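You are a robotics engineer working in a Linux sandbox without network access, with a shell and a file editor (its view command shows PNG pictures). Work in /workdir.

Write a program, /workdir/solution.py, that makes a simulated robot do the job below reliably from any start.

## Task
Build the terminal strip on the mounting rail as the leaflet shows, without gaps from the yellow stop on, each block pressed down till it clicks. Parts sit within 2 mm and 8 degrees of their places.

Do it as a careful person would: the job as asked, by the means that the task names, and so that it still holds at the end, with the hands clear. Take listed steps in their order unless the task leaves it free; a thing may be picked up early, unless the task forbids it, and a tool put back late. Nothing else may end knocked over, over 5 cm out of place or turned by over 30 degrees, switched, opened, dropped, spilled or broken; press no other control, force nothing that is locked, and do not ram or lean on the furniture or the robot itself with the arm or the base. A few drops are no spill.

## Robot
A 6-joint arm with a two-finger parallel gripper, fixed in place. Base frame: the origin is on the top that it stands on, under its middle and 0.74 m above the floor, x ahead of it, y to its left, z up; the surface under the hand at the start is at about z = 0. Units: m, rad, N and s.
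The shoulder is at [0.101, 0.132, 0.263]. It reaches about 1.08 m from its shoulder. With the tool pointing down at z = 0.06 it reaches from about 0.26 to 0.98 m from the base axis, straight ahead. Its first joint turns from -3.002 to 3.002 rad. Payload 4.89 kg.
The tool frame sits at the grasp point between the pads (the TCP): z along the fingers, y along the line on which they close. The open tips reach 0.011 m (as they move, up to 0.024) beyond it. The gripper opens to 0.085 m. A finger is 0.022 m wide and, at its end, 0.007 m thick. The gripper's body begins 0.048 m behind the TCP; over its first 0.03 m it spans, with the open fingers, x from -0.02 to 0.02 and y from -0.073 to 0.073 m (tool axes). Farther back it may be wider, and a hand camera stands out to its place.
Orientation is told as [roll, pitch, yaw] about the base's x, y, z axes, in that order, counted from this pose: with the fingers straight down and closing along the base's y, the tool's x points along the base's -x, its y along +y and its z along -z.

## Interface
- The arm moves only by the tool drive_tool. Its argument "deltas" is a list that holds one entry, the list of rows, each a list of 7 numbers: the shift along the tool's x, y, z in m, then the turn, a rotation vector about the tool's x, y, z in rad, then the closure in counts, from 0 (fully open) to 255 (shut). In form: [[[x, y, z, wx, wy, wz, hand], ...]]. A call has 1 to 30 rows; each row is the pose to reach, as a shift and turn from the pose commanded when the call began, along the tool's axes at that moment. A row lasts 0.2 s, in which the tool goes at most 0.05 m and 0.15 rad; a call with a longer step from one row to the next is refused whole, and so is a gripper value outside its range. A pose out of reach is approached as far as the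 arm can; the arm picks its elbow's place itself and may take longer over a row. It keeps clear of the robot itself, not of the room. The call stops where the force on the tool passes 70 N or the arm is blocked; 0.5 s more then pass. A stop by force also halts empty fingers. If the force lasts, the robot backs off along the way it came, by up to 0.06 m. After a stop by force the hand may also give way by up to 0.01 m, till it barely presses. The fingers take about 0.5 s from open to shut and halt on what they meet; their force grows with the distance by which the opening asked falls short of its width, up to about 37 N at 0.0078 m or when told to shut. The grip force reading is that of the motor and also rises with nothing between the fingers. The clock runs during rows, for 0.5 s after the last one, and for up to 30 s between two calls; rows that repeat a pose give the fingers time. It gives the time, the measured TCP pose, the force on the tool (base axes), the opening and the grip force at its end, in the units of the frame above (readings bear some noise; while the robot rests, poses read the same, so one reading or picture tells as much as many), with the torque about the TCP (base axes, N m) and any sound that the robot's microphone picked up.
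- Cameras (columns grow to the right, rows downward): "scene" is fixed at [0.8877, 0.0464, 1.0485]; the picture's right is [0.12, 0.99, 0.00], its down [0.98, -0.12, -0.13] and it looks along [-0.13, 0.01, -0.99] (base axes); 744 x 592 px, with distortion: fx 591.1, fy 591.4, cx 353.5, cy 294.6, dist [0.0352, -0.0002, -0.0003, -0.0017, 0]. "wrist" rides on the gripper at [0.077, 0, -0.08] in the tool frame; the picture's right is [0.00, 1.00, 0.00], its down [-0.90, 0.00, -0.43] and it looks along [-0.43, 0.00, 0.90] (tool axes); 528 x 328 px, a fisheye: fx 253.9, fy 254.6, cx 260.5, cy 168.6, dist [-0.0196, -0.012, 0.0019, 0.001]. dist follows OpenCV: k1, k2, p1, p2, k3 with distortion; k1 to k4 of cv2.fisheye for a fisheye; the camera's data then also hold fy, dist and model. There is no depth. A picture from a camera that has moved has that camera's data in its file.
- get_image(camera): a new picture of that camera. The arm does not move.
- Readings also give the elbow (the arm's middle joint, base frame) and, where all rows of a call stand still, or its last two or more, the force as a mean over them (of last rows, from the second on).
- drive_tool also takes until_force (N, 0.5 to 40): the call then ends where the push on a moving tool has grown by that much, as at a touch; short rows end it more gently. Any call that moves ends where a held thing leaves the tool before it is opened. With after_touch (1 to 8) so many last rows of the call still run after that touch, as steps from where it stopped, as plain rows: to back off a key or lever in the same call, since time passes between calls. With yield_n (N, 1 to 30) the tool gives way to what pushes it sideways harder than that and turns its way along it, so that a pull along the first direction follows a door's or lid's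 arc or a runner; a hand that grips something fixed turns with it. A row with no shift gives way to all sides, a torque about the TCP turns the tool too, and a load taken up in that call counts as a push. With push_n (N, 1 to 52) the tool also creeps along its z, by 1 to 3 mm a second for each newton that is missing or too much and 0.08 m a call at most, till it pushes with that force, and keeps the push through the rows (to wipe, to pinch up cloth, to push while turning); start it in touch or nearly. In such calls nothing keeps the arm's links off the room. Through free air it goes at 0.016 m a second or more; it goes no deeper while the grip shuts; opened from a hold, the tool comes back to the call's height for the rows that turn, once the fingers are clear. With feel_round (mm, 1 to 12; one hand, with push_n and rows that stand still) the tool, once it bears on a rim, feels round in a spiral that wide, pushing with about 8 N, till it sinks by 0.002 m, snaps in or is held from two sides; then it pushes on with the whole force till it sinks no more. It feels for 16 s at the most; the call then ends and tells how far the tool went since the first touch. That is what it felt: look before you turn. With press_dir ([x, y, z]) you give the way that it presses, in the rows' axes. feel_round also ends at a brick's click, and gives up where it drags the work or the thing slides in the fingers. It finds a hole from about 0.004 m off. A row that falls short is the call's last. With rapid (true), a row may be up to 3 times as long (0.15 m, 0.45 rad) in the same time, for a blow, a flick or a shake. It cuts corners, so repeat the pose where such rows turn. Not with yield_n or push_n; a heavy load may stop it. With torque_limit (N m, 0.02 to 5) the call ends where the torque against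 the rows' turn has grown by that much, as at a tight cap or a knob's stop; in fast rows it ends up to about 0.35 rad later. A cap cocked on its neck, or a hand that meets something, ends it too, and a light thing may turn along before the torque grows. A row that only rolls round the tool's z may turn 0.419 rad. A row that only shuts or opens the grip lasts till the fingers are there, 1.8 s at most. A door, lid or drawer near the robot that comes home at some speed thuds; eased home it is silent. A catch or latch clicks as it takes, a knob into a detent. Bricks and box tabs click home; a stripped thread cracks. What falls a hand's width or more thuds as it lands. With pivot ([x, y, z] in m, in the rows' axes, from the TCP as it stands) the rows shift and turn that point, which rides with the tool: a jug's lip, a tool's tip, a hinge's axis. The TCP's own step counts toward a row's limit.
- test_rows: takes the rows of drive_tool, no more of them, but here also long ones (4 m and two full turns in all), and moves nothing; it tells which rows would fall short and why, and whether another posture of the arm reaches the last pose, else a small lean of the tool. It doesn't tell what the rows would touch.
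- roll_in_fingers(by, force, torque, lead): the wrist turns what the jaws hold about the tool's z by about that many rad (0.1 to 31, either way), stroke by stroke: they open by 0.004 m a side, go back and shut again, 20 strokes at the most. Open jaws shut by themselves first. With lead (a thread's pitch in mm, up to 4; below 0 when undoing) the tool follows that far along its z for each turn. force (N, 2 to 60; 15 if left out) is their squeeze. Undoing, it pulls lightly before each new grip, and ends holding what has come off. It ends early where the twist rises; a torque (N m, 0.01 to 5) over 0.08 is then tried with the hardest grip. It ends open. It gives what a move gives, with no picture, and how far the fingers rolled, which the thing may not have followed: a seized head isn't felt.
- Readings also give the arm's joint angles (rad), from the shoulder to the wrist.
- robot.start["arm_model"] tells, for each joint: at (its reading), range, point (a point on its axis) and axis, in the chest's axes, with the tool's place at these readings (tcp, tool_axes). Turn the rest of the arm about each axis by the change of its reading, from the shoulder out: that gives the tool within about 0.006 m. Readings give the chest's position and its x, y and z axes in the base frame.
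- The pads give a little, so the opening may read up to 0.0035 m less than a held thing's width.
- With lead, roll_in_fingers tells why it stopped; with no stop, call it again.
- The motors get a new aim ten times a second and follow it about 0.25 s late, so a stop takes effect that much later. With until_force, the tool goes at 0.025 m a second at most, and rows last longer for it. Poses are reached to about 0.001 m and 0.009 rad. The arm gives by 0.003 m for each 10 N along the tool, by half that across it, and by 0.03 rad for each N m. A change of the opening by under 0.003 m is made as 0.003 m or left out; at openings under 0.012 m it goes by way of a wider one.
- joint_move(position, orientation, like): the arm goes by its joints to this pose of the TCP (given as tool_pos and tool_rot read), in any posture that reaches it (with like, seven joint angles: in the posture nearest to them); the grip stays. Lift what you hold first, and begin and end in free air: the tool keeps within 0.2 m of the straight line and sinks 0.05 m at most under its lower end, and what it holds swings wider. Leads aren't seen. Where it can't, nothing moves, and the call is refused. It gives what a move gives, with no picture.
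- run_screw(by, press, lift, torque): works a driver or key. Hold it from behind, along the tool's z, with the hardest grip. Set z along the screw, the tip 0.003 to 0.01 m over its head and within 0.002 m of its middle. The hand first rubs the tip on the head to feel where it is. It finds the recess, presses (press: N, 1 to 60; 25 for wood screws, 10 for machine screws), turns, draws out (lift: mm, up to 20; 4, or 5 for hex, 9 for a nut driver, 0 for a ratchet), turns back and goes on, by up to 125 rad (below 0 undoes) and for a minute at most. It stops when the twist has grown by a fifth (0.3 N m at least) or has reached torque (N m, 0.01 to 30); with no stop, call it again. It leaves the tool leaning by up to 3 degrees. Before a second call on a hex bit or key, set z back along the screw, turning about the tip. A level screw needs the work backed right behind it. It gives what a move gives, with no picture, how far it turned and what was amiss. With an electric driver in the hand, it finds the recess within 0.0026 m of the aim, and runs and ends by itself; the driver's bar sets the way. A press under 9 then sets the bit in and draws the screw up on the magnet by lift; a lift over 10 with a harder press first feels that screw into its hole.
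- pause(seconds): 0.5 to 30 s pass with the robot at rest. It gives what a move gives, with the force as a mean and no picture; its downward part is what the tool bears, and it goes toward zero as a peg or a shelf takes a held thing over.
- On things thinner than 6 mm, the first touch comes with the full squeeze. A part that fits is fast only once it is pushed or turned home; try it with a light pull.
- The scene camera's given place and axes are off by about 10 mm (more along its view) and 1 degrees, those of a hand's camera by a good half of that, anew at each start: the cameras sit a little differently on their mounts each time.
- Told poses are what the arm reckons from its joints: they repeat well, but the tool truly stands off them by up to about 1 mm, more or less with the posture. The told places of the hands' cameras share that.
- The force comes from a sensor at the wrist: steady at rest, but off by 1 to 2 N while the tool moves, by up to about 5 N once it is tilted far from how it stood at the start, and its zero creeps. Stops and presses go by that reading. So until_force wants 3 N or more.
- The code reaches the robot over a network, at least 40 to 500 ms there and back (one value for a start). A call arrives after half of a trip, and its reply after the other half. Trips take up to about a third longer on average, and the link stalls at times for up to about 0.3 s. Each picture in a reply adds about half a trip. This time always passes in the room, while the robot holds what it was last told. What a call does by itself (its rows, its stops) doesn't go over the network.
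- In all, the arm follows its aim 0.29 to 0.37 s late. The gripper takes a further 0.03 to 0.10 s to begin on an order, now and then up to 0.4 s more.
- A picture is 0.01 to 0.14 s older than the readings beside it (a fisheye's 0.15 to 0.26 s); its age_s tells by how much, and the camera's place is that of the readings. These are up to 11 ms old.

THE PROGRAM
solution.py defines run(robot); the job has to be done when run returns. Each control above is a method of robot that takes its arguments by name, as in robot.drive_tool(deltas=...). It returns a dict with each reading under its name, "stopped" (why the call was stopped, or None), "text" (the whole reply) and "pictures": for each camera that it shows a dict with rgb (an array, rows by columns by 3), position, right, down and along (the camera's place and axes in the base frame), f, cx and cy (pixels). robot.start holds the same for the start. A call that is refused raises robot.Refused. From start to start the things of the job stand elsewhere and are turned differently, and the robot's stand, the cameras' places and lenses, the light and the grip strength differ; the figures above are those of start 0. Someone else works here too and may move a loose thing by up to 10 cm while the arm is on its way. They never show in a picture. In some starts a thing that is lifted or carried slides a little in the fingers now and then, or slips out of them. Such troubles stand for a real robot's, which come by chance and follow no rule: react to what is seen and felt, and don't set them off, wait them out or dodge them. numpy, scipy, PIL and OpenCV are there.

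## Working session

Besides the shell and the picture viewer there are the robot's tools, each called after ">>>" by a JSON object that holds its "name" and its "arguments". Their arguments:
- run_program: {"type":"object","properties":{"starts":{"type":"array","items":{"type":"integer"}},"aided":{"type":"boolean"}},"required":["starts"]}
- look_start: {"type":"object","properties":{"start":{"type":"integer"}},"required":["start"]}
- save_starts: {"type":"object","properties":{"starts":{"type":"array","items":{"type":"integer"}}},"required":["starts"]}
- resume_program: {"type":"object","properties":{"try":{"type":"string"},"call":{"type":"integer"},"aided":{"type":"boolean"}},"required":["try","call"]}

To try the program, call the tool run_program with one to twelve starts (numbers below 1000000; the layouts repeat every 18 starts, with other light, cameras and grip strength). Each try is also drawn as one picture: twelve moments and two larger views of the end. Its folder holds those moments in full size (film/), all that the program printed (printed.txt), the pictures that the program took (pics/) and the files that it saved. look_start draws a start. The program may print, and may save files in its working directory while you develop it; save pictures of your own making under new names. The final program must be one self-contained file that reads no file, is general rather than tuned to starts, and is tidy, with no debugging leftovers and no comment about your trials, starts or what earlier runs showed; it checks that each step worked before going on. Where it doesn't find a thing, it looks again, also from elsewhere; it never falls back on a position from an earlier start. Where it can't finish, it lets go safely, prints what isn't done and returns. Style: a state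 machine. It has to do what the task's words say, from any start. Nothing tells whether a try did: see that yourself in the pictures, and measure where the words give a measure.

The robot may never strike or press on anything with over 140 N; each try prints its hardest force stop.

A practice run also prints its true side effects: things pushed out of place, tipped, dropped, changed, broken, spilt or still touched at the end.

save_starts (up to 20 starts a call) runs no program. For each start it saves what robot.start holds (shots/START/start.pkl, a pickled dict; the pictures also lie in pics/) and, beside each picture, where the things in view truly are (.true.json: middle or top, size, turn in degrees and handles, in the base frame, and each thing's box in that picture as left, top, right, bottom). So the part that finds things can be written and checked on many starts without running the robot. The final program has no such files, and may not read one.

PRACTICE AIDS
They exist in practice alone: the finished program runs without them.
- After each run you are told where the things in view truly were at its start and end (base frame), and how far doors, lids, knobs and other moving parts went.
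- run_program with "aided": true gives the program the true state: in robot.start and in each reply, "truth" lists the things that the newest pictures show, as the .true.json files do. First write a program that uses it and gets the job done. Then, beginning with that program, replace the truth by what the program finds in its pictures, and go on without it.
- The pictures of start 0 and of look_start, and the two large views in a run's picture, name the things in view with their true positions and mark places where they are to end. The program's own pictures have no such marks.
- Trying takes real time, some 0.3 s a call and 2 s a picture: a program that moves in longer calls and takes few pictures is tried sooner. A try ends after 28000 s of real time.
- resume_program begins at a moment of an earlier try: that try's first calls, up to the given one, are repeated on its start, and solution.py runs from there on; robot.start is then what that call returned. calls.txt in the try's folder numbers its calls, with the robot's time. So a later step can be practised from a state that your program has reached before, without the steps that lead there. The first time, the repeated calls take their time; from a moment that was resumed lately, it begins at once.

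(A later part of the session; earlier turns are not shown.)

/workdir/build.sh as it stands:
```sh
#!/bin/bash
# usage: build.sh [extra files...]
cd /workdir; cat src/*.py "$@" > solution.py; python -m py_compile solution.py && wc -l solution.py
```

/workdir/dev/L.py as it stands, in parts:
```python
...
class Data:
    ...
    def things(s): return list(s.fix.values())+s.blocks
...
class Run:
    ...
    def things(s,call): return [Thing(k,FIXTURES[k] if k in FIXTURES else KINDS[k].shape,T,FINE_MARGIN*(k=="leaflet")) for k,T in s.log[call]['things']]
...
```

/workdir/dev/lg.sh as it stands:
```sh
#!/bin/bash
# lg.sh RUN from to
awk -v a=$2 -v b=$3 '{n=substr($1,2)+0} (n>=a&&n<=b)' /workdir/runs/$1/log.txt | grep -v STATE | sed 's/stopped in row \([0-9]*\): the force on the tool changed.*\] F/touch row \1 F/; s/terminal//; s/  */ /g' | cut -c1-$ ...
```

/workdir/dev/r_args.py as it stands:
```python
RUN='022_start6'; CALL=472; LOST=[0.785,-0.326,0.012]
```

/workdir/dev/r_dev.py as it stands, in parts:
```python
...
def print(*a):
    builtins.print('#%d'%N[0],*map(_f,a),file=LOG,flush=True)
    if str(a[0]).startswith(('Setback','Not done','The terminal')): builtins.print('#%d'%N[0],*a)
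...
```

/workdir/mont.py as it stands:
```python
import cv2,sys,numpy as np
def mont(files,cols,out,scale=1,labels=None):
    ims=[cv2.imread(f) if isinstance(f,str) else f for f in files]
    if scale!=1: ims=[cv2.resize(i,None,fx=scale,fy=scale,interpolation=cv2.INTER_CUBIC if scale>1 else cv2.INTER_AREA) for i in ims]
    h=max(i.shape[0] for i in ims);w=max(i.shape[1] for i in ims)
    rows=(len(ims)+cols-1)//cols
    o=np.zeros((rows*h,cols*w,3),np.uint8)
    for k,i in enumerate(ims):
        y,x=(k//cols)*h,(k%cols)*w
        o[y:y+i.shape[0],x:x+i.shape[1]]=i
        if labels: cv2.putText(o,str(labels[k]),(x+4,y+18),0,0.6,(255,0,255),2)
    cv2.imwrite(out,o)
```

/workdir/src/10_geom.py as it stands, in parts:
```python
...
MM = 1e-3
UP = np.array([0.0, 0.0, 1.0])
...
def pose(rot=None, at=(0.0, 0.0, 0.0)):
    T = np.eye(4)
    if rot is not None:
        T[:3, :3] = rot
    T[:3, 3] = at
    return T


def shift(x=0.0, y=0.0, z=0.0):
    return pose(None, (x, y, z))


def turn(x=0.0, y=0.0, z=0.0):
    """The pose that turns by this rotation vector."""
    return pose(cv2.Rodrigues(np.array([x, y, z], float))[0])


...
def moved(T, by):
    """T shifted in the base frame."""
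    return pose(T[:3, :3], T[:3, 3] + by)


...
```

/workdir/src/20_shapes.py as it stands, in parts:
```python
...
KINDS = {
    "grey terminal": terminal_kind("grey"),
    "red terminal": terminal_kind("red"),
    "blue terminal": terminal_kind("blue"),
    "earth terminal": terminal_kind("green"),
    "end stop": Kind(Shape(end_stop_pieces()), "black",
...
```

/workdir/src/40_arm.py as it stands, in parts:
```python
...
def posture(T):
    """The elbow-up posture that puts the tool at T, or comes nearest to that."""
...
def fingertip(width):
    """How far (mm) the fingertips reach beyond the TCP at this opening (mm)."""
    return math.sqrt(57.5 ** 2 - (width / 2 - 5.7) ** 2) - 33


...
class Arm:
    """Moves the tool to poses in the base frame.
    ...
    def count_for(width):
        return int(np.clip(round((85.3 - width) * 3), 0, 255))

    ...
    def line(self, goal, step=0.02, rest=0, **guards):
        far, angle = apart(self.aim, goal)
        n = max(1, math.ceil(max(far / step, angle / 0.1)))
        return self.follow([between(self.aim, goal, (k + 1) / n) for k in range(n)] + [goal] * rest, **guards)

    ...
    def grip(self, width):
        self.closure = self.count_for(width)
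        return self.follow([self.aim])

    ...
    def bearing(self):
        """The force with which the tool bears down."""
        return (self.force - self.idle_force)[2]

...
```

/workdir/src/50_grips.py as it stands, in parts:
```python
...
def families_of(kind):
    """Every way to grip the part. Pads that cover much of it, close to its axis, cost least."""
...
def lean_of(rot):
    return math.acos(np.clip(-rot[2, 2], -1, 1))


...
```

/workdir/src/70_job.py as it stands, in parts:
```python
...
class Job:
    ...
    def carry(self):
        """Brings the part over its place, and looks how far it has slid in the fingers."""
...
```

```bash
cd /workdir; dev/lg.sh 025_start14 225 400 135 | grep -v "hint\|glimpse\|INHAND\|held \|touch row"; grep -n "70\b.*N\|passed" runs/025_start14/log.txt | cut -c1-250
```

```text
#229 TRUTH partition plate [0.312, 0.462, 0.002] -146 90
#233 examined partition plate [0.313 0.461 0.002] [1. 0.002 0. ] 0.00395 0.968 0.839
#233 plan partition plate 34 [22.73 0. 48.5 ] 0.00181 0 21.7 [0.644 0.304 0.002] 2.22e-16
#236 gripped 33.9 [-0.04 -0.3 1.18]
#240 TRUTH partition plate [0.644, 0.277, 0.097] -28 90
#242 sunk [ 1.03 -0.17 1.16] [ 0.29 -0.067 -0.269] False
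#247 TRUTH partition plate [0.644, 0.276, 0.002] 90 90
#247 inspect partition plate [0.465 0.12 0.004] 0.00578 0.00203 0.957 0.861
#247 plan partition plate 34 [22.73 0. 48.5 ] 0.000112 0 21.4 [0.298 0.48 0.002] 2.22e-16
#250 gripped 33.9 [0.3 0.01 0.71]
#254 TRUTH partition plate [0.317, 0.459, 0.098] 130 90
#256 sunk [-0.46 0.41 1.37] [0.285 0.41 0.249] False
#261 TRUTH partition plate [0.318, 0.46, 0.002] 135 90
#261 inspect partition plate [-0.211 0.76 -0.002] 0.00332 0.00187 0.959 0.814
#261 plan partition plate 34 [22.73 0. 48.5 ] 0.0013 0 21.4 [0.411 0.536 0.002] 2.22e-16
#264 gripped 33.9 [ 0.09 -0.04 0.71]
#268 TRUTH partition plate [0.431, 0.516, 0.097] 174 90
#270 sunk [-0.25 -0.41 0.37] [0.473 0.287 0.126] False
#275 TRUTH partition plate [0.431, 0.517, 0.002] 135 90
#275 inspect partition plate [0.162 0.707 0.004] 0.00522 0.00187 0.959 0.815
#275 plan partition plate 34 [22.73 0. 48.5 ] 0.000137 0 21.4 [0.242 0.508 0.002] 2.22e-16
#278 gripped 33.9 [0.15 1.15 0.75]
#282 TRUTH partition plate [0.261, 0.487, 0.098] -152 90
#284 sunk [0.61 0.07 0.59] [0.335 0.687 0.205] False
#289 TRUTH partition plate [0.262, 0.488, 0.002] 135 90
#289 inspect partition plate [ 0.452 0.395 -0. ] 0.00236 0.00199 0.961 0.848
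#289 plan partition plate 34 [22.73 0. 48.5 ] 1.72e-05 0 21.4 [0.369 0.522 0.002] 2.22e-16
#292 gripped 33.9 [0.15 0.4 0.96]
#296 TRUTH partition plate [0.389, 0.501, 0.096] 81 90
#298 sunk [0.14 0.36 0.9 ] [ 0.518 -0.075 0.499] False
#303 TRUTH partition plate [0.389, 0.502, 0.002] 135 90
#303 inspect partition plate [0.627 0.022 0.001] 0.00195 0.00188 0.963 0.814
#303 plan partition plate 34 [22.73 0. 48.5 ] 6.42e-05 0 21.7 [0.644 0.304 0.002] 2.22e-16
#306 gripped 33.9 [0.66 0.5 0.9 ]
#312 sunk [-0.09 -0.77 0.98] [-0.01 -0.13 -0.298] False
#317 inspect partition plate [ 0.397 -0.132 0.006] 0.00575 0.00203 0.959 0.86
#317 plan partition plate 34 [22.73 0. 48.5 ] 0.000165 0 21.4 [0.298 0.48 0.002] 2.22e-16
#320 reply 645 ['stops so far: 1, the hardest at 70 N', 'stopped in row 1: the force on the tool passed its limit at 70 N (the readings
#320 gripped 0 [-1.4 -0.28 5.19]
#320 Setback: the partition plate is not between the jaws
#321 reply 647 ['stops so far: 1, the hardest at 70 N'] F [-0.4, 0.9, 0.3] w 0.0406
#322 reply 649 ['stops so far: 1, the hardest at 70 N'] F [-0.7, 0.7, -0.8] w 0.0406
#323 reply 651 ['stops so far: 1, the hardest at 70 N'] F [0.0, 1.0, 0.2] w 0.085
#325 reply 653 ['stops so far: 1, the hardest at 70 N'] F [-0.3, 0.1, 0.5] w 0.085
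#327 reply 658 ['stops so far: 1, the hardest at 70 N'] F [-0.2, 0.6, -0.2] w 0.085
#328 examined partition plate [0.642 0.276 0.002] [ 1. -0. 0.001] 0.00417 0.956 0.874
#328 plan partition plate 34 [22.73 0. 48.5 ] 0.000768 0 21.4 [0.298 0.48 0.002] 2.22e-16
#329 reply 665 ['stops so far: 1, the hardest at 70 N'] F [-0.1, 0.8, -0.1] w 0.0452
#330 reply 670 ['stops so far: 1, the hardest at 70 N'] F [-1.2, 0.4, 1.1] w 0.0452
#331 reply 672 ['stops so far: 1, the hardest at 70 N'] F [-0.4, 0.0, -0.3] w 0.0343
#331 gripped 34.3 [-0.58 -0.42 0.41]
#332 reply 673 ['stops so far: 1, the hardest at 70 N'] F [-0.9, -0.2, 0.0] w 0.0343
#333 reply 675 ['stops so far: 1, the hardest at 70 N'] F [-0.5, 0.6, -0.3] w 0.0343
#334 reply 678 ['stops so far: 1, the hardest at 70 N'] F [-0.8, 0.1, 0.0] w 0.0343
#336 reply 683 ['stops so far: 1, the hardest at 70 N'] F [-0.6, 0.6, 0.9] w 0.0343
#337 sunk [0.37 0.27 0.66] [-0.427 0.421 -0.571] False
#338 reply 686 ['stops so far: 1, the hardest at 70 N'] F [-0.6, 0.2, 0.1] w 0.0413
#339 reply 688 ['stops so far: 1, the hardest at 70 N'] F [-0.5, 0.5, -0.8] w 0.0413
#340 reply 690 ['stops so far: 1, the hardest at 70 N'] F [-1.3, 0.8, -0.8] w 0.0413
#341 reply 693 ['stops so far: 1, the hardest at 70 N'] F [0.2, 1.2, 0.5] w 0.085
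#342 inspect partition plate [0.232 0.727 0.002] 0.0165 0.00185 0.962 0.807
#342 plan partition plate 34 [22.73 0. 48.5 ] 4.21e-05 0 21.4 [0.411 0.536 0.002] 2.22e-16
#343 reply 696 ['stops so far: 1, the hardest at 70 N'] F [-0.7, 0.4, -0.1] w 0.0452
#344 reply 701 ['stops so far: 1, the hardest at 70 N'] F [-0.2, 0.1, 0.0] w 0.0452
#345 reply 702 ['stops so far: 1, the hardest at 70 N'] F [7.0, 5.5, 10.7] w 0.0175
#345 gripped 17.5 [3.6 2.23 6.15]
#345 Setback: the partition plate is not between the jaws
#346 reply 704 ['stops so far: 1, the hardest at 70 N'] F [-0.6, 0.4, -0.3] w 0.041
#347 reply 707 ['stops so far: 1, the hardest at 70 N'] F [0.1, 0.7, -0.6] w 0.041
#348 reply 708 ['stops so far: 1, the hardest at 70 N'] F [-1.0, 0.4, 0.2] w 0.0846
#349 TRUTH partition plate [0.313, 0.457, 0.002] 132 90
#350 reply 711 ['stops so far: 1, the hardest at 70 N'] F [-0.4, 0.4, 0.5] w 0.0846
#352 reply 716 ['stops so far: 1, the hardest at 70 N'] F [-0.9, 0.5, -0.1] w 0.0846
#353 examined partition plate [0.314 0.457 0.002] [1. 0.001 0.001] 0.00398 0.953 0.853
#353 plan partition plate 34 [22.73 0. 48.5 ] 0.00128 0 21.4 [0.411 0.536 0.002] 2.22e-16
#354 reply 722 ['stops so far: 1, the hardest at 70 N'] F [-0.8, 0.4, -0.3] w 0.046
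#355 reply 727 ['stops so far: 1, the hardest at 70 N'] F [-1.1, 0.8, 0.5] w 0.046
#356 reply 729 ['stops so far: 1, the hardest at 70 N'] F [-0.7, 0.9, 0.6] w 0.0339
#356 gripped 33.9 [0.07 0.35 1. ]
#357 reply 730 ['stops so far: 1, the hardest at 70 N'] F [-1.0, 0.3, -1.0] w 0.0339
#358 reply 732 ['stops so far: 1, the hardest at 70 N'] F [0.0, 0.2, -0.1] w 0.0339
#359 reply 734 ['stops so far: 1, the hardest at 70 N'] F [-0.6, -0.3, -0.4] w 0.0339
#361 reply 739 ['stops so far: 1, the hardest at 70 N'] F [-0.2, 0.6, 0.4] w 0.0339
#362 sunk [-0.08 0.39 0.74] [0.691 0.169 0.04 ] False
#363 reply 742 ['stops so far: 1, the hardest at 70 N'] F [-0.4, 0.5, 0.2] w 0.0413
#364 reply 744 ['stops so far: 1, the hardest at 70 N'] F [-1.4, 0.5, -0.6] w 0.0413
#365 reply 746 ['stops so far: 1, the hardest at 70 N'] F [-1.1, 0.7, -0.7] w 0.0413
#366 reply 748 ['stops so far: 1, the hardest at 70 N'] F [-0.5, 0.7, -0.6] w 0.085
#367 inspect partition plate [0.648 0.219 0.002] 0.00687 0.00194 0.958 0.834
#367 plan partition plate 34 [22.73 0. 48.5 ] 8.93e-05 0 21.4 [0.242 0.508 0.002] 2.22e-16
#368 reply 752 ['stops so far: 1, the hardest at 70 N'] F [-0.7, 0.8, -0.8] w 0.0452
#369 reply 757 ['stops so far: 1, the hardest at 70 N'] F [-0.5, 0.4, -0.4] w 0.0452
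#370 reply 758 ['stops so far: 1, the hardest at 70 N'] F [-0.9, 0.7, -0.1] w 0.0339
#370 gripped 33.9 [ 0.07 -0.09 0.36]
#371 reply 760 ['stops so far: 1, the hardest at 70 N'] F [-0.2, 0.8, -1.4] w 0.0339
#372 reply 762 ['stops so far: 1, the hardest at 70 N'] F [-0.8, -0.1, -0.6] w 0.0339
#373 reply 764 ['stops so far: 1, the hardest at 70 N'] F [-0.3, 0.8, 0.2] w 0.0339
#375 reply 769 ['stops so far: 1, the hardest at 70 N'] F [-0.4, 0.5, 0.1] w 0.0339
#376 sunk [-0.9 0.13 0.32] [ 0.367 0.556 -0.235] False
#377 reply 772 ['stops so far: 1, the hardest at 70 N'] F [-1.2, 0.4, 0.4] w 0.0413
#378 reply 774 ['stops so far: 1, the hardest at 70 N'] F [-0.6, 1.4, -0.3] w 0.0413
#379 reply 775 ['stops so far: 1, the hardest at 70 N'] F [-1.3, 0.4, -0.9] w 0.0413
#380 reply 778 ['stops so far: 1, the hardest at 70 N'] F [-1.1, 0.4, 0.3] w 0.0846
#381 inspect partition plate [-0.31 0.479 -0.004] 0.0105 0.00189 0.96 0.82
#381 plan partition plate 34 [22.73 0. 48.5 ] 0.00167 0 21.4 [0.369 0.522 0.002] 2.22e-16
#382 reply 782 ['stops so far: 1, the hardest at 70 N'] F [-0.7, 0.1, -0.2] w 0.046
#383 reply 786 ['stops so far: 1, the hardest at 70 N'] F [-0.7, 0.3, 0.7] w 0.046
#384 reply 788 ['stops so far: 1, the hardest at 70 N'] F [-1.5, -0.8, 10.5] w 0
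#384 gripped 0 [-0.53 -0.59 8.36]
#384 Setback: the partition plate is not between the jaws
#385 reply 790 ['stops so far: 1, the hardest at 70 N'] F [-1.2, 0.3, -0.3] w 0.041
#386 reply 793 ['stops so far: 1, the hardest at 70 N'] F [-0.4, -0.1, 0.2] w 0.041
#387 reply 794 ['stops so far: 1, the hardest at 70 N'] F [-1.1, 0.8, 0.2] w 0.085
#388 TRUTH partition plate [0.257, 0.485, 0.002] 134 90
#389 reply 797 ['stops so far: 1, the hardest at 70 N'] F [-0.8, 1.0, 0.1] w 0.085
#391 reply 802 ['stops so far: 1, the hardest at 70 N'] F [-0.1, 0.9, 0.8] w 0.085
#392 examined partition plate [0.258 0.484 0.002] [ 1. -0.001 -0. ] 0.00383 0.958 0.828
#392 plan partition plate 34 [22.73 0. 48.5 ] 0.000713 0 21.4 [0.369 0.522 0.002] 2.22e-16
#393 reply 808 ['stops so far: 1, the hardest at 70 N'] F [-0.6, 0.1, 0.4] w 0.046
#394 reply 813 ['stops so far: 1, the hardest at 70 N'] F [-0.4, 0.5, 0.8] w 0.046
#395 reply 814 ['stops so far: 1, the hardest at 70 N'] F [-1.2, 0.2, 0.8] w 0.0339
#395 gripped 33.9 [ 0.01 -0.24 0.81]
#396 reply 816 ['stops so far: 1, the hardest at 70 N'] F [-1.1, 0.5, -0.6] w 0.0339
#397 reply 818 ['stops so far: 1, the hardest at 70 N'] F [-1.2, 0.1, -0.6] w 0.0339
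#398 reply 820 ['stops so far: 1, the hardest at 70 N'] F [-1.1, -0.1, -0.2] w 0.0339
#400 reply 824 ['stops so far: 1, the hardest at 70 N'] F [-0.7, -0.1, 0.1] w 0.0339
312:#320    reply 645 ['stops so far: 1, the hardest at 70 N', 'stopped in row 1: the force on the tool passed its limit at 70 N (the readings are from after the stop); the commanded pose is now the measured one'] F [-0.2, 0.3, 1.0] w 0
316:#321    reply 647 ['stops so far: 1, the hardest at 70 N'] F [-0.4, 0.9, 0.3] w 0.0406
317:#322    reply 649 ['stops so far: 1, the hardest at 70 N'] F [-0.7, 0.7, -0.8] w 0.0406
320:#323    reply 651 ['stops so far: 1, the hardest at 70 N'] F [0.0, 1.0, 0.2] w 0.085
322:#325    reply 653 ['stops so far: 1, the hardest at 70 N'] F [-0.3, 0.1, 0.5] w 0.085
324:#327    reply 658 ['stops so far: 1, the hardest at 70 N'] F [-0.2, 0.6, -0.2] w 0.085
329:#329    reply 665 ['stops so far: 1, the hardest at 70 N'] F [-0.1, 0.8, -0.1] w 0.0452
330:#330    reply 670 ['stops so far: 1, the hardest at 70 N'] F [-1.2, 0.4, 1.1] w 0.0452
331:#331    reply 672 ['stops so far: 1, the hardest at 70 N'] F [-0.4, 0.0, -0.3] w 0.0343
333:#332    reply 673 ['stops so far: 1, the hardest at 70 N'] F [-0.9, -0.2, 0.0] w 0.0343
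334:#333    reply 675 ['stops so far: 1, the hardest at 70 N'] F [-0.5, 0.6, -0.3] w 0.0343
336:#334    reply 678 ['stops so far: 1, the hardest at 70 N'] F [-0.8, 0.1, 0.0] w 0.0343
340:#336    reply 683 ['stops so far: 1, the hardest at 70 N'] F [-0.6, 0.6, 0.9] w 0.0343
341:#337    reply 685 ['stops so far: 1, the hardest at 70 N', "stopped in row 8: the force on the tool changed by as much as was asked; the commanded pose now lies on the row's line, as far along as the tool got"] F [-0.5, 0.7, 0.6] w 0.0339
344:#338    reply 686 ['stops so far: 1, the hardest at 70 N'] F [-0.6, 0.2, 0.1] w 0.0413
345:#339    reply 688 ['stops so far: 1, the hardest at 70 N'] F [-0.5, 0.5, -0.8] w 0.0413
346:#340    reply 690 ['stops so far: 1, the hardest at 70 N'] F [-1.3, 0.8, -0.8] w 0.0413
349:#341    reply 693 ['stops so far: 1, the hardest at 70 N'] F [0.2, 1.2, 0.5] w 0.085
353:#343    reply 696 ['stops so far: 1, the hardest at 70 N'] F [-0.7, 0.4, -0.1] w 0.0452
354:#344    reply 701 ['stops so far: 1, the hardest at 70 N'] F [-0.2, 0.1, 0.0] w 0.0452
355:#345    reply 702 ['stops so far: 1, the hardest at 70 N'] F [7.0, 5.5, 10.7] w 0.0175
359:#346    reply 704 ['stops so far: 1, the hardest at 70 N'] F [-0.6, 0.4, -0.3] w 0.041
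360:#347    reply 707 ['stops so far: 1, the hardest at 70 N'] F [0.1, 0.7, -0.6] w 0.041
363:#348    reply 708 ['stops so far: 1, the hardest at 70 N'] F [-1.0, 0.4, 0.2] w 0.0846
366:#350    reply 711 ['stops so far: 1, the hardest at 70 N'] F [-0.4, 0.4, 0.5] w 0.0846
368:#352    reply 716 ['stops so far: 1, the hardest at 70 N'] F [-0.9, 0.5, -0.1] w 0.0846
373:#354    reply 722 ['stops so far: 1, the hardest at 70 N'] F [-0.8, 0.4, -0.3] w 0.046
374:#355    reply 727 ['stops so far: 1, the hardest at 70 N'] F [-1.1, 0.8, 0.5] w 0.046
375:#356    reply 729 ['stops so far: 1, the hardest at 70 N'] F [-0.7, 0.9, 0.6] w 0.0339
377:#357    reply 730 ['stops so far: 1, the hardest at 70 N'] F [-1.0, 0.3, -1.0] w 0.0339
378:#358    reply 732 ['stops so far: 1, the hardest at 70 N'] F [0.0, 0.2, -0.1] w 0.0339
380:#359    reply 734 ['stops so far: 1, the hardest at 70 N'] F [-0.6, -0.3, -0.4] w 0.0339
384:#361    reply 739 ['stops so far: 1, the hardest at 70 N'] F [-0.2, 0.6, 0.4] w 0.0339
385:#362    reply 741 ['stops so far: 1, the hardest at 70 N', "stopped in row 8: the force on the tool changed by as much as was asked; the commanded pose now lies on the row's line, as far along as the tool got"] F [-0.3, 0.6, 0.5] w 0.0339
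388:#363    reply 742 ['stops so far: 1, the hardest at 70 N'] F [-0.4, 0.5, 0.2] w 0.0413
389:#364    reply 744 ['stops so far: 1, the hardest at 70 N'] F [-1.4, 0.5, -0.6] w 0.0413
390:#365    reply 746 ['stops so far: 1, the hardest at 70 N'] F [-1.1, 0.7, -0.7] w 0.0413
393:#366    reply 748 ['stops so far: 1, the hardest at 70 N'] F [-0.5, 0.7, -0.6] w 0.085
397:#368    reply 752 ['stops so far: 1, the hardest at 70 N'] F [-0.7, 0.8, -0.8] w 0.0452
398:#369    reply 757 ['stops so far: 1, the hardest at 70 N'] F [-0.5, 0.4, -0.4] w 0.0452
399:#370    reply 758 ['stops so far: 1, the hardest at 70 N'] F [-0.9, 0.7, -0.1] w 0.0339
401:#371    reply 760 ['stops so far: 1, the hardest at 70 N'] F [-0.2, 0.8, -1.4] w 0.0339
402:#372    reply 762 ['stops so far: 1, the hardest at 70 N'] F [-0.8, -0.1, -0.6] w 0.0339
404:#373    reply 764 ['stops so far: 1, the hardest at 70 N'] F [-0.3, 0.8, 0.2] w 0.0339
408:#375    reply 769 ['stops so far: 1, the hardest at 70 N'] F [-0.4, 0.5, 0.1] w 0.0339
409:#376    reply 771 ['stops so far: 1, the hardest at 70 N', "stopped in row 8: the force on the tool changed by as much as was asked; the commanded pose now lies on the row's line, as far along as the tool got"] F [-1.7, 0.7, 0.4] w 0.0339
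412:#377    reply 772 ['stops so far: 1, the hardest at 70 N'] F [-1.2, 0.4, 0.4] w 0.0413
413:#378    reply 774 ['stops so far: 1, the hardest at 70 N'] F [-0.6, 1.4, -0.3] w 0.0413
414:#379    reply 775 ['stops so far: 1, the hardest at 70 N'] F [-1.3, 0.4, -0.9] w 0.0413
417:#380    reply 778 ['stops so far: 1, the hardest at 70 N'] F [-1.1, 0.4, 0.3] w 0.0846
421:#382    reply 782 ['stops so far: 1, the hardest at 70 N'] F [-0.7, 0.1, -0.2] w 0.046
422:#383    reply 786 ['stops so far: 1, the hardest at 70 N'] F [-0.7, 0.3, 0.7] w 0.046
423:#384    reply 788 ['stops so far: 1, the hardest at 70 N'] F [-1.5, -0.8, 10.5] w 0
427:#385    reply 790 ['stops so far: 1, the hardest at 70 N'] F [-1.2, 0.3, -0.3] w 0.041
428:#386    reply 793 ['stops so far: 1, the hardest at 70 N'] F [-0.4, -0.1, 0.2] w 0.041
431:#387    reply 794 ['stops so far: 1, the hardest at 70 N'] F [-1.1, 0.8, 0.2] w 0.085
434:#389    reply 797 ['stops so far: 1, the hardest at 70 N'] F [-0.8, 1.0, 0.1] w 0.085
436:#391    reply 802 ['stops so far: 1, the hardest at 70 N'] F [-0.1, 0.9, 0.8] w 0.085
441:#393    reply 808 ['stops so far: 1, the hardest at 70 N'] F [-0.6, 0.1, 0.4] w 0.046
442:#394    reply 813 ['stops so far: 1, the hardest at 70 N'] F [-0.4, 0.5, 0.8] w 0.046
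443:#395    reply 814 ['stops so far: 1, the hardest at 70 N'] F [-1.2, 0.2, 0.8] w 0.0339
445:#396    reply 816 ['stops so far: 1, the hardest at 70 N'] F [-1.1, 0.5, -0.6] w 0.0339
446:#397    reply 818 ['stops so far: 1, the hardest at 70 N'] F [-1.2, 0.1, -0.6] w 0.0339
448:#398    reply 820 ['stops so far: 1, the hardest at 70 N'] F [-1.1, -0.1, -0.2] w 0.0339
452:#400    reply 824 ['stops so far: 1, the hardest at 70 N'] F [-0.7, -0.1, 0.1] w 0.0339
453:#401    reply 827 ['stops so far: 1, the hardest at 70 N', "stopped in row 8: the force on the tool changed by as much as was asked; the commanded pose now lies on the row's line, as far along as the tool got"] F [-1.3, 0.9, 1.1] w 0.0339
456:#402    reply 828 ['stops so far: 1, the hardest at 70 N'] F [-0.8, 0.3, 0.2] w 0.0413
457:#403    reply 830 ['stops so far: 1, the hardest at 70 N'] F [-1.2, 0.4, -0.5] w 0.0413
458:#404    reply 831 ['stops so far: 1, the hardest at 70 N'] F [-0.9, 1.3, -0.7] w 0.0413
461:#405    reply 834 ['stops so far: 1, the hardest at 70 N'] F [-1.0, 0.6, 0.4] w 0.0846
465:#407    reply 838 ['stops so far: 1, the hardest at 70 N'] F [-0.8, 1.1, -0.4] w 0.0456
466:#408    reply 843 ['stops so far: 1, the hardest at 70 N'] F [-0.9, 0.0, 1.0] w 0.0456
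467:#409    reply 845 ['stops so far: 1, the hardest at 70 N'] F [-0.9, 0.2, 0.8] w 0.0339
469:#410    reply 846 ['stops so far: 1, the hardest at 70 N'] F [-0.4, 1.2, -0.3] w 0.0339
470:#411    reply 848 ['stops so far: 1, the hardest at 70 N'] F [-0.3, 0.4, -0.3] w 0.0339
472:#412    reply 851 ['stops so far: 1, the hardest at 70 N'] F [-1.0, 1.4, -0.3] w 0.0339
476:#414    reply 856 ['stops so far: 1, the hardest at 70 N'] F [-0.8, 0.0, 0.2] w 0.0339
477:#415    reply 858 ['stops so far: 1, the hardest at 70 N', "stopped in row 9: the force on the tool changed by as much as was asked; the commanded pose now lies on the row's line, as far along as the tool got"] F [-0.7, 0.9, 0.4] w 0.0339
480:#416    reply 859 ['stops so far: 1, the hardest at 70 N'] F [-1.0, 1.2, 0.2] w 0.0413
481:#417    reply 861 ['stops so far: 1, the hardest at 70 N'] F [-1.1, 0.4, -1.0] w 0.0413
482:#418    reply 862 ['stops so far: 1, the hardest at 70 N'] F [-0.7, 0.3, -0.8] w 0.0413
485:#419    reply 865 ['stops so far: 1, the hardest at 70 N'] F [-0.9, 0.6, -0.4] w 0.085
489:#421    reply 869 ['stops so far: 1, the hardest at 70 N'] F [-0.8, 1.0, -0.7] w 0.0464
490:#422    reply 874 ['stops so far: 1, the hardest at 70 N'] F [-0.9, 0.3, 0.3] w 0.0464
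491:#423    reply 875 ['stops so far: 1, the hardest at 70 N'] F [-0.9, 0.5, 0.3] w 0.0339
493:#424    reply 877 ['stops so far: 1, the hardest at 70 N'] F [-0.7, 0.2, -0.5] w 0.0339
494:#425    reply 878 ['stops so far: 1, the hardest at 70 N'] F [-0.7, 0.9, -0.1] w 0.0339
496:#426    reply 882 ['stops so far: 1, the hardest at 70 N'] F [-0.1, 0.2, 0.1] w 0.0339
500:#428    reply 887 ['stops so far: 1, the hardest at 70 N'] F [-0.6, 0.2, 0.3] w 0.0339
501:#429    reply 889 ['stops so far: 1, the hardest at 70 N', "stopped in row 9: the force on the tool changed by as much as was asked; the commanded pose now lies on the row's line, as far along as the tool got"] F [-1.5, 0.9, 0.1] w 0.0339
504:#430    reply 890 ['stops so far: 1, the hardest at 70 N'] F [-1.2, 1.0, -0.1] w 0.0413
505:#431    reply 892 ['stops so far: 1, the hardest at 70 N'] F [-0.9, 0.2, -0.6] w 0.0413
506:#432    reply 893 ['stops so far: 1, the hardest at 70 N'] F [-0.4, 0.5, -0.5] w 0.0413
509:#433    reply 897 ['stops so far: 1, the hardest at 70 N'] F [-0.8, -0.5, 0.0] w 0.085
513:#435    reply 900 ['stops so far: 1, the hardest at 70 N'] F [-0.8, 0.5, -0.8] w 0.046
514:#436    reply 905 ['stops so far: 1, the hardest at 70 N'] F [-1.3, 0.2, 0.3] w 0.046
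515:#437    reply 907 ['stops so far: 1, the hardest at 70 N'] F [-1.1, 0.3, 0.1] w 0.0339
517:#438    reply 908 ['stops so far: 1, the hardest at 70 N'] F [-1.0, 0.8, -1.3] w 0.0339
518:#439    reply 910 ['stops so far: 1, the hardest at 70 N'] F [-0.4, 0.4, -0.7] w 0.0339
520:#440    reply 912 ['stops so far: 1, the hardest at 70 N'] F [-1.0, -0.4, -0.4] w 0.0339
524:#442    reply 917 ['stops so far: 1, the hardest at 70 N'] F [-0.2, 0.7, 0.7] w 0.0339
525:#443    reply 919 ['stops so far: 1, the hardest at 70 N', "stopped in row 8: the force on the tool changed by as much as was asked; the commanded pose now lies on the row's line, as far along as the tool got"] F [-1.1, 0.5, 0.1] w 0.0339
528:#444    reply 921 ['stops so far: 1, the hardest at 70 N'] F [-1.2, 0.1, -0.3] w 0.0413
529:#445    reply 922 ['stops so far: 1, the hardest at 70 N'] F [-1.0, 0.9, -0.7] w 0.0413
530:#446    reply 924 ['stops so far: 1, the hardest at 70 N'] F [-0.9, 0.4, -1.3] w 0.0413
533:#447    reply 926 ['stops so far: 1, the hardest at 70 N'] F [-0.1, 0.1, -0.2] w 0.085
537:#449    reply 930 ['stops so far: 1, the hardest at 70 N'] F [-1.4, 0.7, -1.0] w 0.0464
538:#450    reply 935 ['stops so far: 1, the hardest at 70 N'] F [-0.7, 0.7, 0.4] w 0.0464
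539:#451    reply 941 ['stops so far: 1, the hardest at 70 N'] F [-0.8, 2.1, 7.6] w 0
543:#452    reply 942 ['stops so far: 1, the hardest at 70 N'] F [-0.7, 0.6, 0.1] w 0.041
544:#453    reply 945 ['stops so far: 1, the hardest at 70 N'] F [-1.3, 0.7, -1.0] w 0.041
547:#454    reply 946 ['stops so far: 1, the hardest at 70 N'] F [-0.3, 1.6, 0.2] w 0.0842
550:#456    reply 949 ['stops so far: 1, the hardest at 70 N'] F [-0.8, 0.8, 0.7] w 0.0842
552:#458    reply 954 ['stops so far: 1, the hardest at 70 N'] F [-1.5, 0.7, 0.7] w 0.0842
557:#460    reply 960 ['stops so far: 1, the hardest at 70 N'] F [-1.4, 0.5, -0.2] w 0.0456
558:#461    reply 965 ['stops so far: 1, the hardest at 70 N'] F [-0.7, 0.5, 0.3] w 0.0456
559:#462    reply 966 ['stops so far: 1, the hardest at 70 N'] F [-1.0, 0.6, 0.0] w 0.0339
561:#463    reply 968 ['stops so far: 1, the hardest at 70 N'] F [-0.8, 0.4, -0.3] w 0.0339
562:#464    reply 969 ['stops so far: 1, the hardest at 70 N'] F [-1.0, 0.7, -0.9] w 0.0339
564:#465    reply 972 ['stops so far: 1, the hardest at 70 N'] F [-0.4, 1.4, 0.9] w 0.0339
568:#467    reply 976 ['stops so far: 1, the hardest at 70 N'] F [-1.5, 0.8, 0.0] w 0.0339
569:#468    reply 979 ['stops so far: 1, the hardest at 70 N', "stopped in row 8: the force on the tool changed by as much as was asked; the commanded pose now lies on the row's line, as far along as the tool got"] F [-0.7, 0.3, 0.5] w 0.0339
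572:#469    reply 980 ['stops so far: 1, the hardest at 70 N'] F [-1.1, 0.0, 0.1] w 0.0413
573:#470    reply 981 ['stops so far: 1, the hardest at 70 N'] F [-1.8, 0.1, -1.0] w 0.0413
574:#471    reply 983 ['stops so far: 1, the hardest at 70 N'] F [-0.8, 1.0, -1.1] w 0.0413
577:#472    reply 986 ['stops so far: 1, the hardest at 70 N'] F [-0.9, 0.5, 0.3] w 0.085
581:#474    reply 989 ['stops so far: 1, the hardest at 70 N'] F [-0.7, 1.2, -0.2] w 0.0452
582:#475    reply 994 ['stops so far: 1, the hardest at 70 N'] F [-1.1, 0.7, 0.7] w 0.0452
583:#476    reply 995 ['stops so far: 1, the hardest at 70 N'] F [-1.2, 0.2, 0.5] w 0.0343
585:#477    reply 996 ['stops so far: 1, the hardest at 70 N'] F [-1.3, 0.6, -0.6] w 0.0343
586:#478    reply 998 ['stops so far: 1, the hardest at 70 N', 'stopped in row 4: the held thing left the tool; the commanded pose is now the measured one'] F [-0.5, 0.7, -1.0] w 0
589:#479    reply 999 ['stops so far: 1, the hardest at 70 N'] F [-0.3, 0.7, -1.1] w 0
590:#480    reply 1e+03 ["out of reach, approached as far as the arm can: row 9 (row 9: the arm would meet the robot's body; short by 0.018 m and 0.07 rad)", 'stops so far: 1, the hardest at 70 N'] F [-0.6, 0.9, 0.2] w 0
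```

```bash
cd /workdir; sed -i "s/extra=\[x for x in r\['text'\].split('\\\\n') if x.split(':')\[0\] not in STD\]/extra=[x for x in r['text'].split('\\\\n') if x.split(':')[0] not in STD+('stops so far',)]/" dev/r_dev.py; grep -c "stops so far" dev/r_dev.py
grep -h "examined partition\|plan partition" runs/022_start6/log.txt runs/025_start15/log.txt runs/025_start5/log.txt runs/020_start7/log.txt | cut -c1-110
cat > dev/r_pinch.py <<'EOF'

np.set_printoptions(suppress=True,precision=1,linewidth=200)
def run(robot):
    arm=Arm(robot)
    def where():
        r=robot.get_image(camera='wrist'); t=[t for t in r['truth'] if 'partition' in t['name']]
        return t[0] if t else None
    t=where(); print(t['centre'],t['yaw'],t['tilt'])
    T=np.array(TPART); T[:2,3]+=np.array(t['centre'][:2])-carry(T,KINDS['partition plate'].shape.middle)[:2]
    hold=None
    for f in families_of('partition plate'):
        if f.width==34 and lean_of(T[:3,:3]@f.rot)<0.05 and posture(T@pose(f.rot)).spare>0.3: rot=f.rot
    res={}
    for k in range(6):
      for h,mode in itertools.product((0.4,1.2,2.0),(1,2)):
        tool=T@pose(rot,(0,0,0.0465)); tool[2,3]=(h+fingertip(34))*MM
        arm.closure=arm.count_for(46); arm.line(moved(tool,0.03*UP),rest=1,free=True); arm.line(tool,step=0.005,rest=1,until_force=7)
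        if mode==2: arm.grip(32)
        w1=arm.width; arm.grip(0); w=arm.width; f=arm.bearing(); st=arm.stopped
        ok=31<w<36
        if ok: arm.line(moved(tool,0.01*UP),step=0.005); ok=31<arm.width<36; arm.line(tool,step=0.005)
        res.setdefault((h,mode),[]).append('%s%.0f/%.0f%s'%('+' if ok else '-',w,f,'!' if st else ''))
        arm.grip(46); arm.line(moved(tool,0.05*UP),free=True)
        if not ok:
            arm.grip(85); t2=where()
            if t2 is None or abs(t2['tilt']-90)>3: print('lost',t2); break
            m=KINDS['partition plate'].shape.middle
            T=shift(*t2['centre'][:2])@turn(z=math.radians(t2['yaw']-t['yaw']))@shift(*-carry(T,m)[:2])@T; t=t2
    for k,v in res.items(): print(k,*v)
EOF
python - <<'EOF'
import sys; sys.path.insert(0,'dev')
from L import *
R=Run('025_start14'); t=[t for t in R.things(317) if t.kind=='partition plate'][0]
open('dev/r_args.py','w').write('TPART=%r\n'%t.T.tolist())
EOF
./build.sh dev/r_args.py dev/r_pinch.py
```

```text
1
#144 plan partition plate 34 [ 0.1   0.   61.13] 0.00165 0.00259 2.07 [ 0.663 -0.182  0.022] 1
#159 examined partition plate [ 0.567 -0.286  0.027] [-0.001  0.843 -0.538] 0.000645 0.97 0.627
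#175 plan partition plate 52 [-21.5   18.77  32.  ] 0.931 0.785 29.7 [0.503 0.261 0.002] 2.22e-16
#186 examined partition plate [ 0.535 -0.289  0.002] [ 1.    -0.001 -0.001] 0.00395 0.958 0.827
#194 plan partition plate 34 [24.97  0.   48.47] 0.525 1.05 8.94 [ 0.663 -0.182  0.022] 1
#206 plan partition plate 34 [ 0.1   0.   61.13] 0.000969 0.000822 2.08 [0.525 0.398 0.022] 1
#221 examined partition plate [0.443 0.308 0.016] [0.871 0.007 0.491] 0.00209 0.963 0.779
#221 plan partition plate 34 [16.31  0.   61.58] 0.534 0.523 5.15 [0.525 0.398 0.022] 1
#222 plan partition plate 34 [ 0.1   0.   61.13] 0.00267 0.00252 2.09 [ 0.409 -0.553  0.021] 1
#237 examined partition plate [ 0.409 -0.553  0.05 ] [-0.002 -0.001  1.   ] 0.000999 0.95 0.755
#237 plan partition plate 34 [ 0.1   0.   61.13] 0.00272 0.00252 2.07 [ 0.409 -0.553  0.021] 1
#178 plan partition plate 34 [ 0.1   0.   61.13] 0.00152 0.00211 2.07 [ 0.548 -0.41   0.021] 1
#193 examined partition plate [ 0.54  -0.61   0.002] [ 1.    -0.     0.002] 0.00433 0.969 0.888
#193 plan partition plate 34 [24.97  0.   48.47] 0.522 1.05 8.92 [ 0.548 -0.41   0.021] 1
2107 solution.py
```

>>> {"name": "resume_program", "arguments": {"try": "025_start14", "call": 317, "aided": true}}

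```text
start 14: the program ran to its end; ended at 1171 s after 274 calls; force stops 1, the hardest at 70 N; side effects: none; picture: runs/026_start14/film.png
truly, at the start (base frame, m): jumper bridge middle [0.634, 0.38, 0.022], turned 12.0 degrees; white group marker middle [0.428, 0.381, 0.015], turned -29.0 degrees; jumper bridge middle [0.448, 0.342, 0.014], turned -25.0 degrees; yellow group marker middle [0.452, 0.288, 0.015], turned 105.0 degrees; end stop middle [0.91, 0.481, 0.03], turned -140.0 degrees; grey terminal middle [0.842, 0.424, 0.033], turned -140.0 degrees; grey terminal middle [0.814, 0.526, 0.033], turned -140.0 degrees; grey terminal middle [0.419, 0.171, 0.033], turned -123.0 degrees; earth terminal middle [0.876, 0.452, 0.033], turned -140.0 degrees; partition plate middle [0.338, 0.222, 0.037], turned -123.0 degrees; red terminal middle [0.78, 0.497, 0.033], turned -140.0 degrees; red terminal middle [0.443, 0.208, 0.033], turned -123.0 degrees; blue terminal middle [0.809, 0.396, 0.033], turned -140.0 degrees; blue terminal middle [0.396, 0.134, 0.033], turned -123.0 degrees; earth terminal middle [0.372, 0.096, 0.033], turned -123.0 degrees; end stop middle [0.315, 0.185, 0.03], turned -123.0 degrees
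truly, at the end (base frame, m): jumper bridge middle [0.389, 0.615, 0.014], turned 45.0 degrees; white group marker middle [0.428, 0.381, 0.015], turned -29.0 degrees; jumper bridge middle [0.448, 0.342, 0.014], turned -25.0 degrees; yellow group marker middle [0.452, 0.288, 0.015], turned 105.0 degrees; end stop middle [0.91, 0.481, 0.03], turned -140.0 degrees; grey terminal middle [0.583, 0.385, 0.046], turned 45.0 degrees; grey terminal middle [0.574, 0.377, 0.046], turned -135.0 degrees; grey terminal middle [0.592, 0.394, 0.046], turned -135.0 degrees; earth terminal middle [0.876, 0.452, 0.033], turned -140.0 degrees; partition plate middle [0.6, 0.292, 0.002], turned 74.0 degrees; red terminal middle [0.78, 0.497, 0.033], turned -140.0 degrees; red terminal middle [0.443, 0.208, 0.033], turned -123.0 degrees; blue terminal middle [0.809, 0.396, 0.033], turned -140.0 degrees; blue terminal middle [0.396, 0.134, 0.033], turned -123.0 degrees; earth terminal middle [0.566, 0.368, 0.046], turned 45.0 degrees; end stop middle [0.6, 0.402, 0.044], turned -135.0 degrees
[0.644, 0.276, 0.002] 90.0 90
(0.4, 1) -0/7 +34/0 -0/7 -0/8 -0/9 -0/11
(0.4, 2) -0/3 +34/1 +34/1 -0/10 -0/10 -0/6
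(1.2, 1) -0/9 +34/0 -34/-0 -0/8 -0/9! -0/10
(1.2, 2) -0/10 +34/1 -0/9 -0/9! -0/7 -0/9
(2.0, 1) -0/5 -0/6 -0/6 -0/6 -0/6 -0/7
(2.0, 2) -0/7 -0/6 -0/7 +34/-1 -3/7 -0/6
```

```bash
cd /workdir && wc -l src/*.py && cat build.sh && ls dev runs | head -120
```

```text
    10 src/00_head.py
   244 src/10_geom.py
   184 src/20_shapes.py
   235 src/30_view.py
   127 src/35_fit.py
   234 src/37_parts.py
   175 src/40_arm.py
    71 src/45_route.py
   182 src/50_grips.py
   225 src/60_cell.py
   390 src/70_job.py
  2077 total
#!/bin/bash
# usage: build.sh [extra files...]
cd /workdir; cat src/*.py "$@" > solution.py; python -m py_compile solution.py && wc -l solution.py
dev:
L.py
board.pkl
board2.pkl
board3.pkl
coarse.pkl
ed.py
geom_old.py
lg.sh
m_board.py
m_board2.py
m_small.py
m_tray.py
meas.py
r_args.py
r_dev.py
r_drop.py
r_jump.py
r_leaf.py
r_pinch.py
r_resume.py
r_slip.py
r_survey.py
t.py
t2.py
t_col.py
t_col2.py
t_conv.py
t_ev.py
t_fix.py
t_held.py
t_hint.py
t_leaf.py
t_noway.py
t_part.py
t_plan.py
tray.pkl

runs:
002_start1
003_start0
004_start0
005_start0
007_start0
008_start0
009_start0
010_start0
011_start13
012_start13
013_start0
013_start1
013_start12
013_start13
013_start16
013_start17
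013_start20
013_start21
013_start26
013_start9
014_start13
015_start0
016_start2
017_start2
018_start2
018_start3
018_start4
018_start5
019_start0
019_start1
019_start12
019_start13
019_start16
019_start17
019_start23
019_start9
020_start1
020_start12
020_start6
020_start7
021_start12
022_start10
022_start6
022_start7
022_start8
023_start6
024_start6
025_start10
025_start11
025_start14
025_start15
025_start5
026_start14
```

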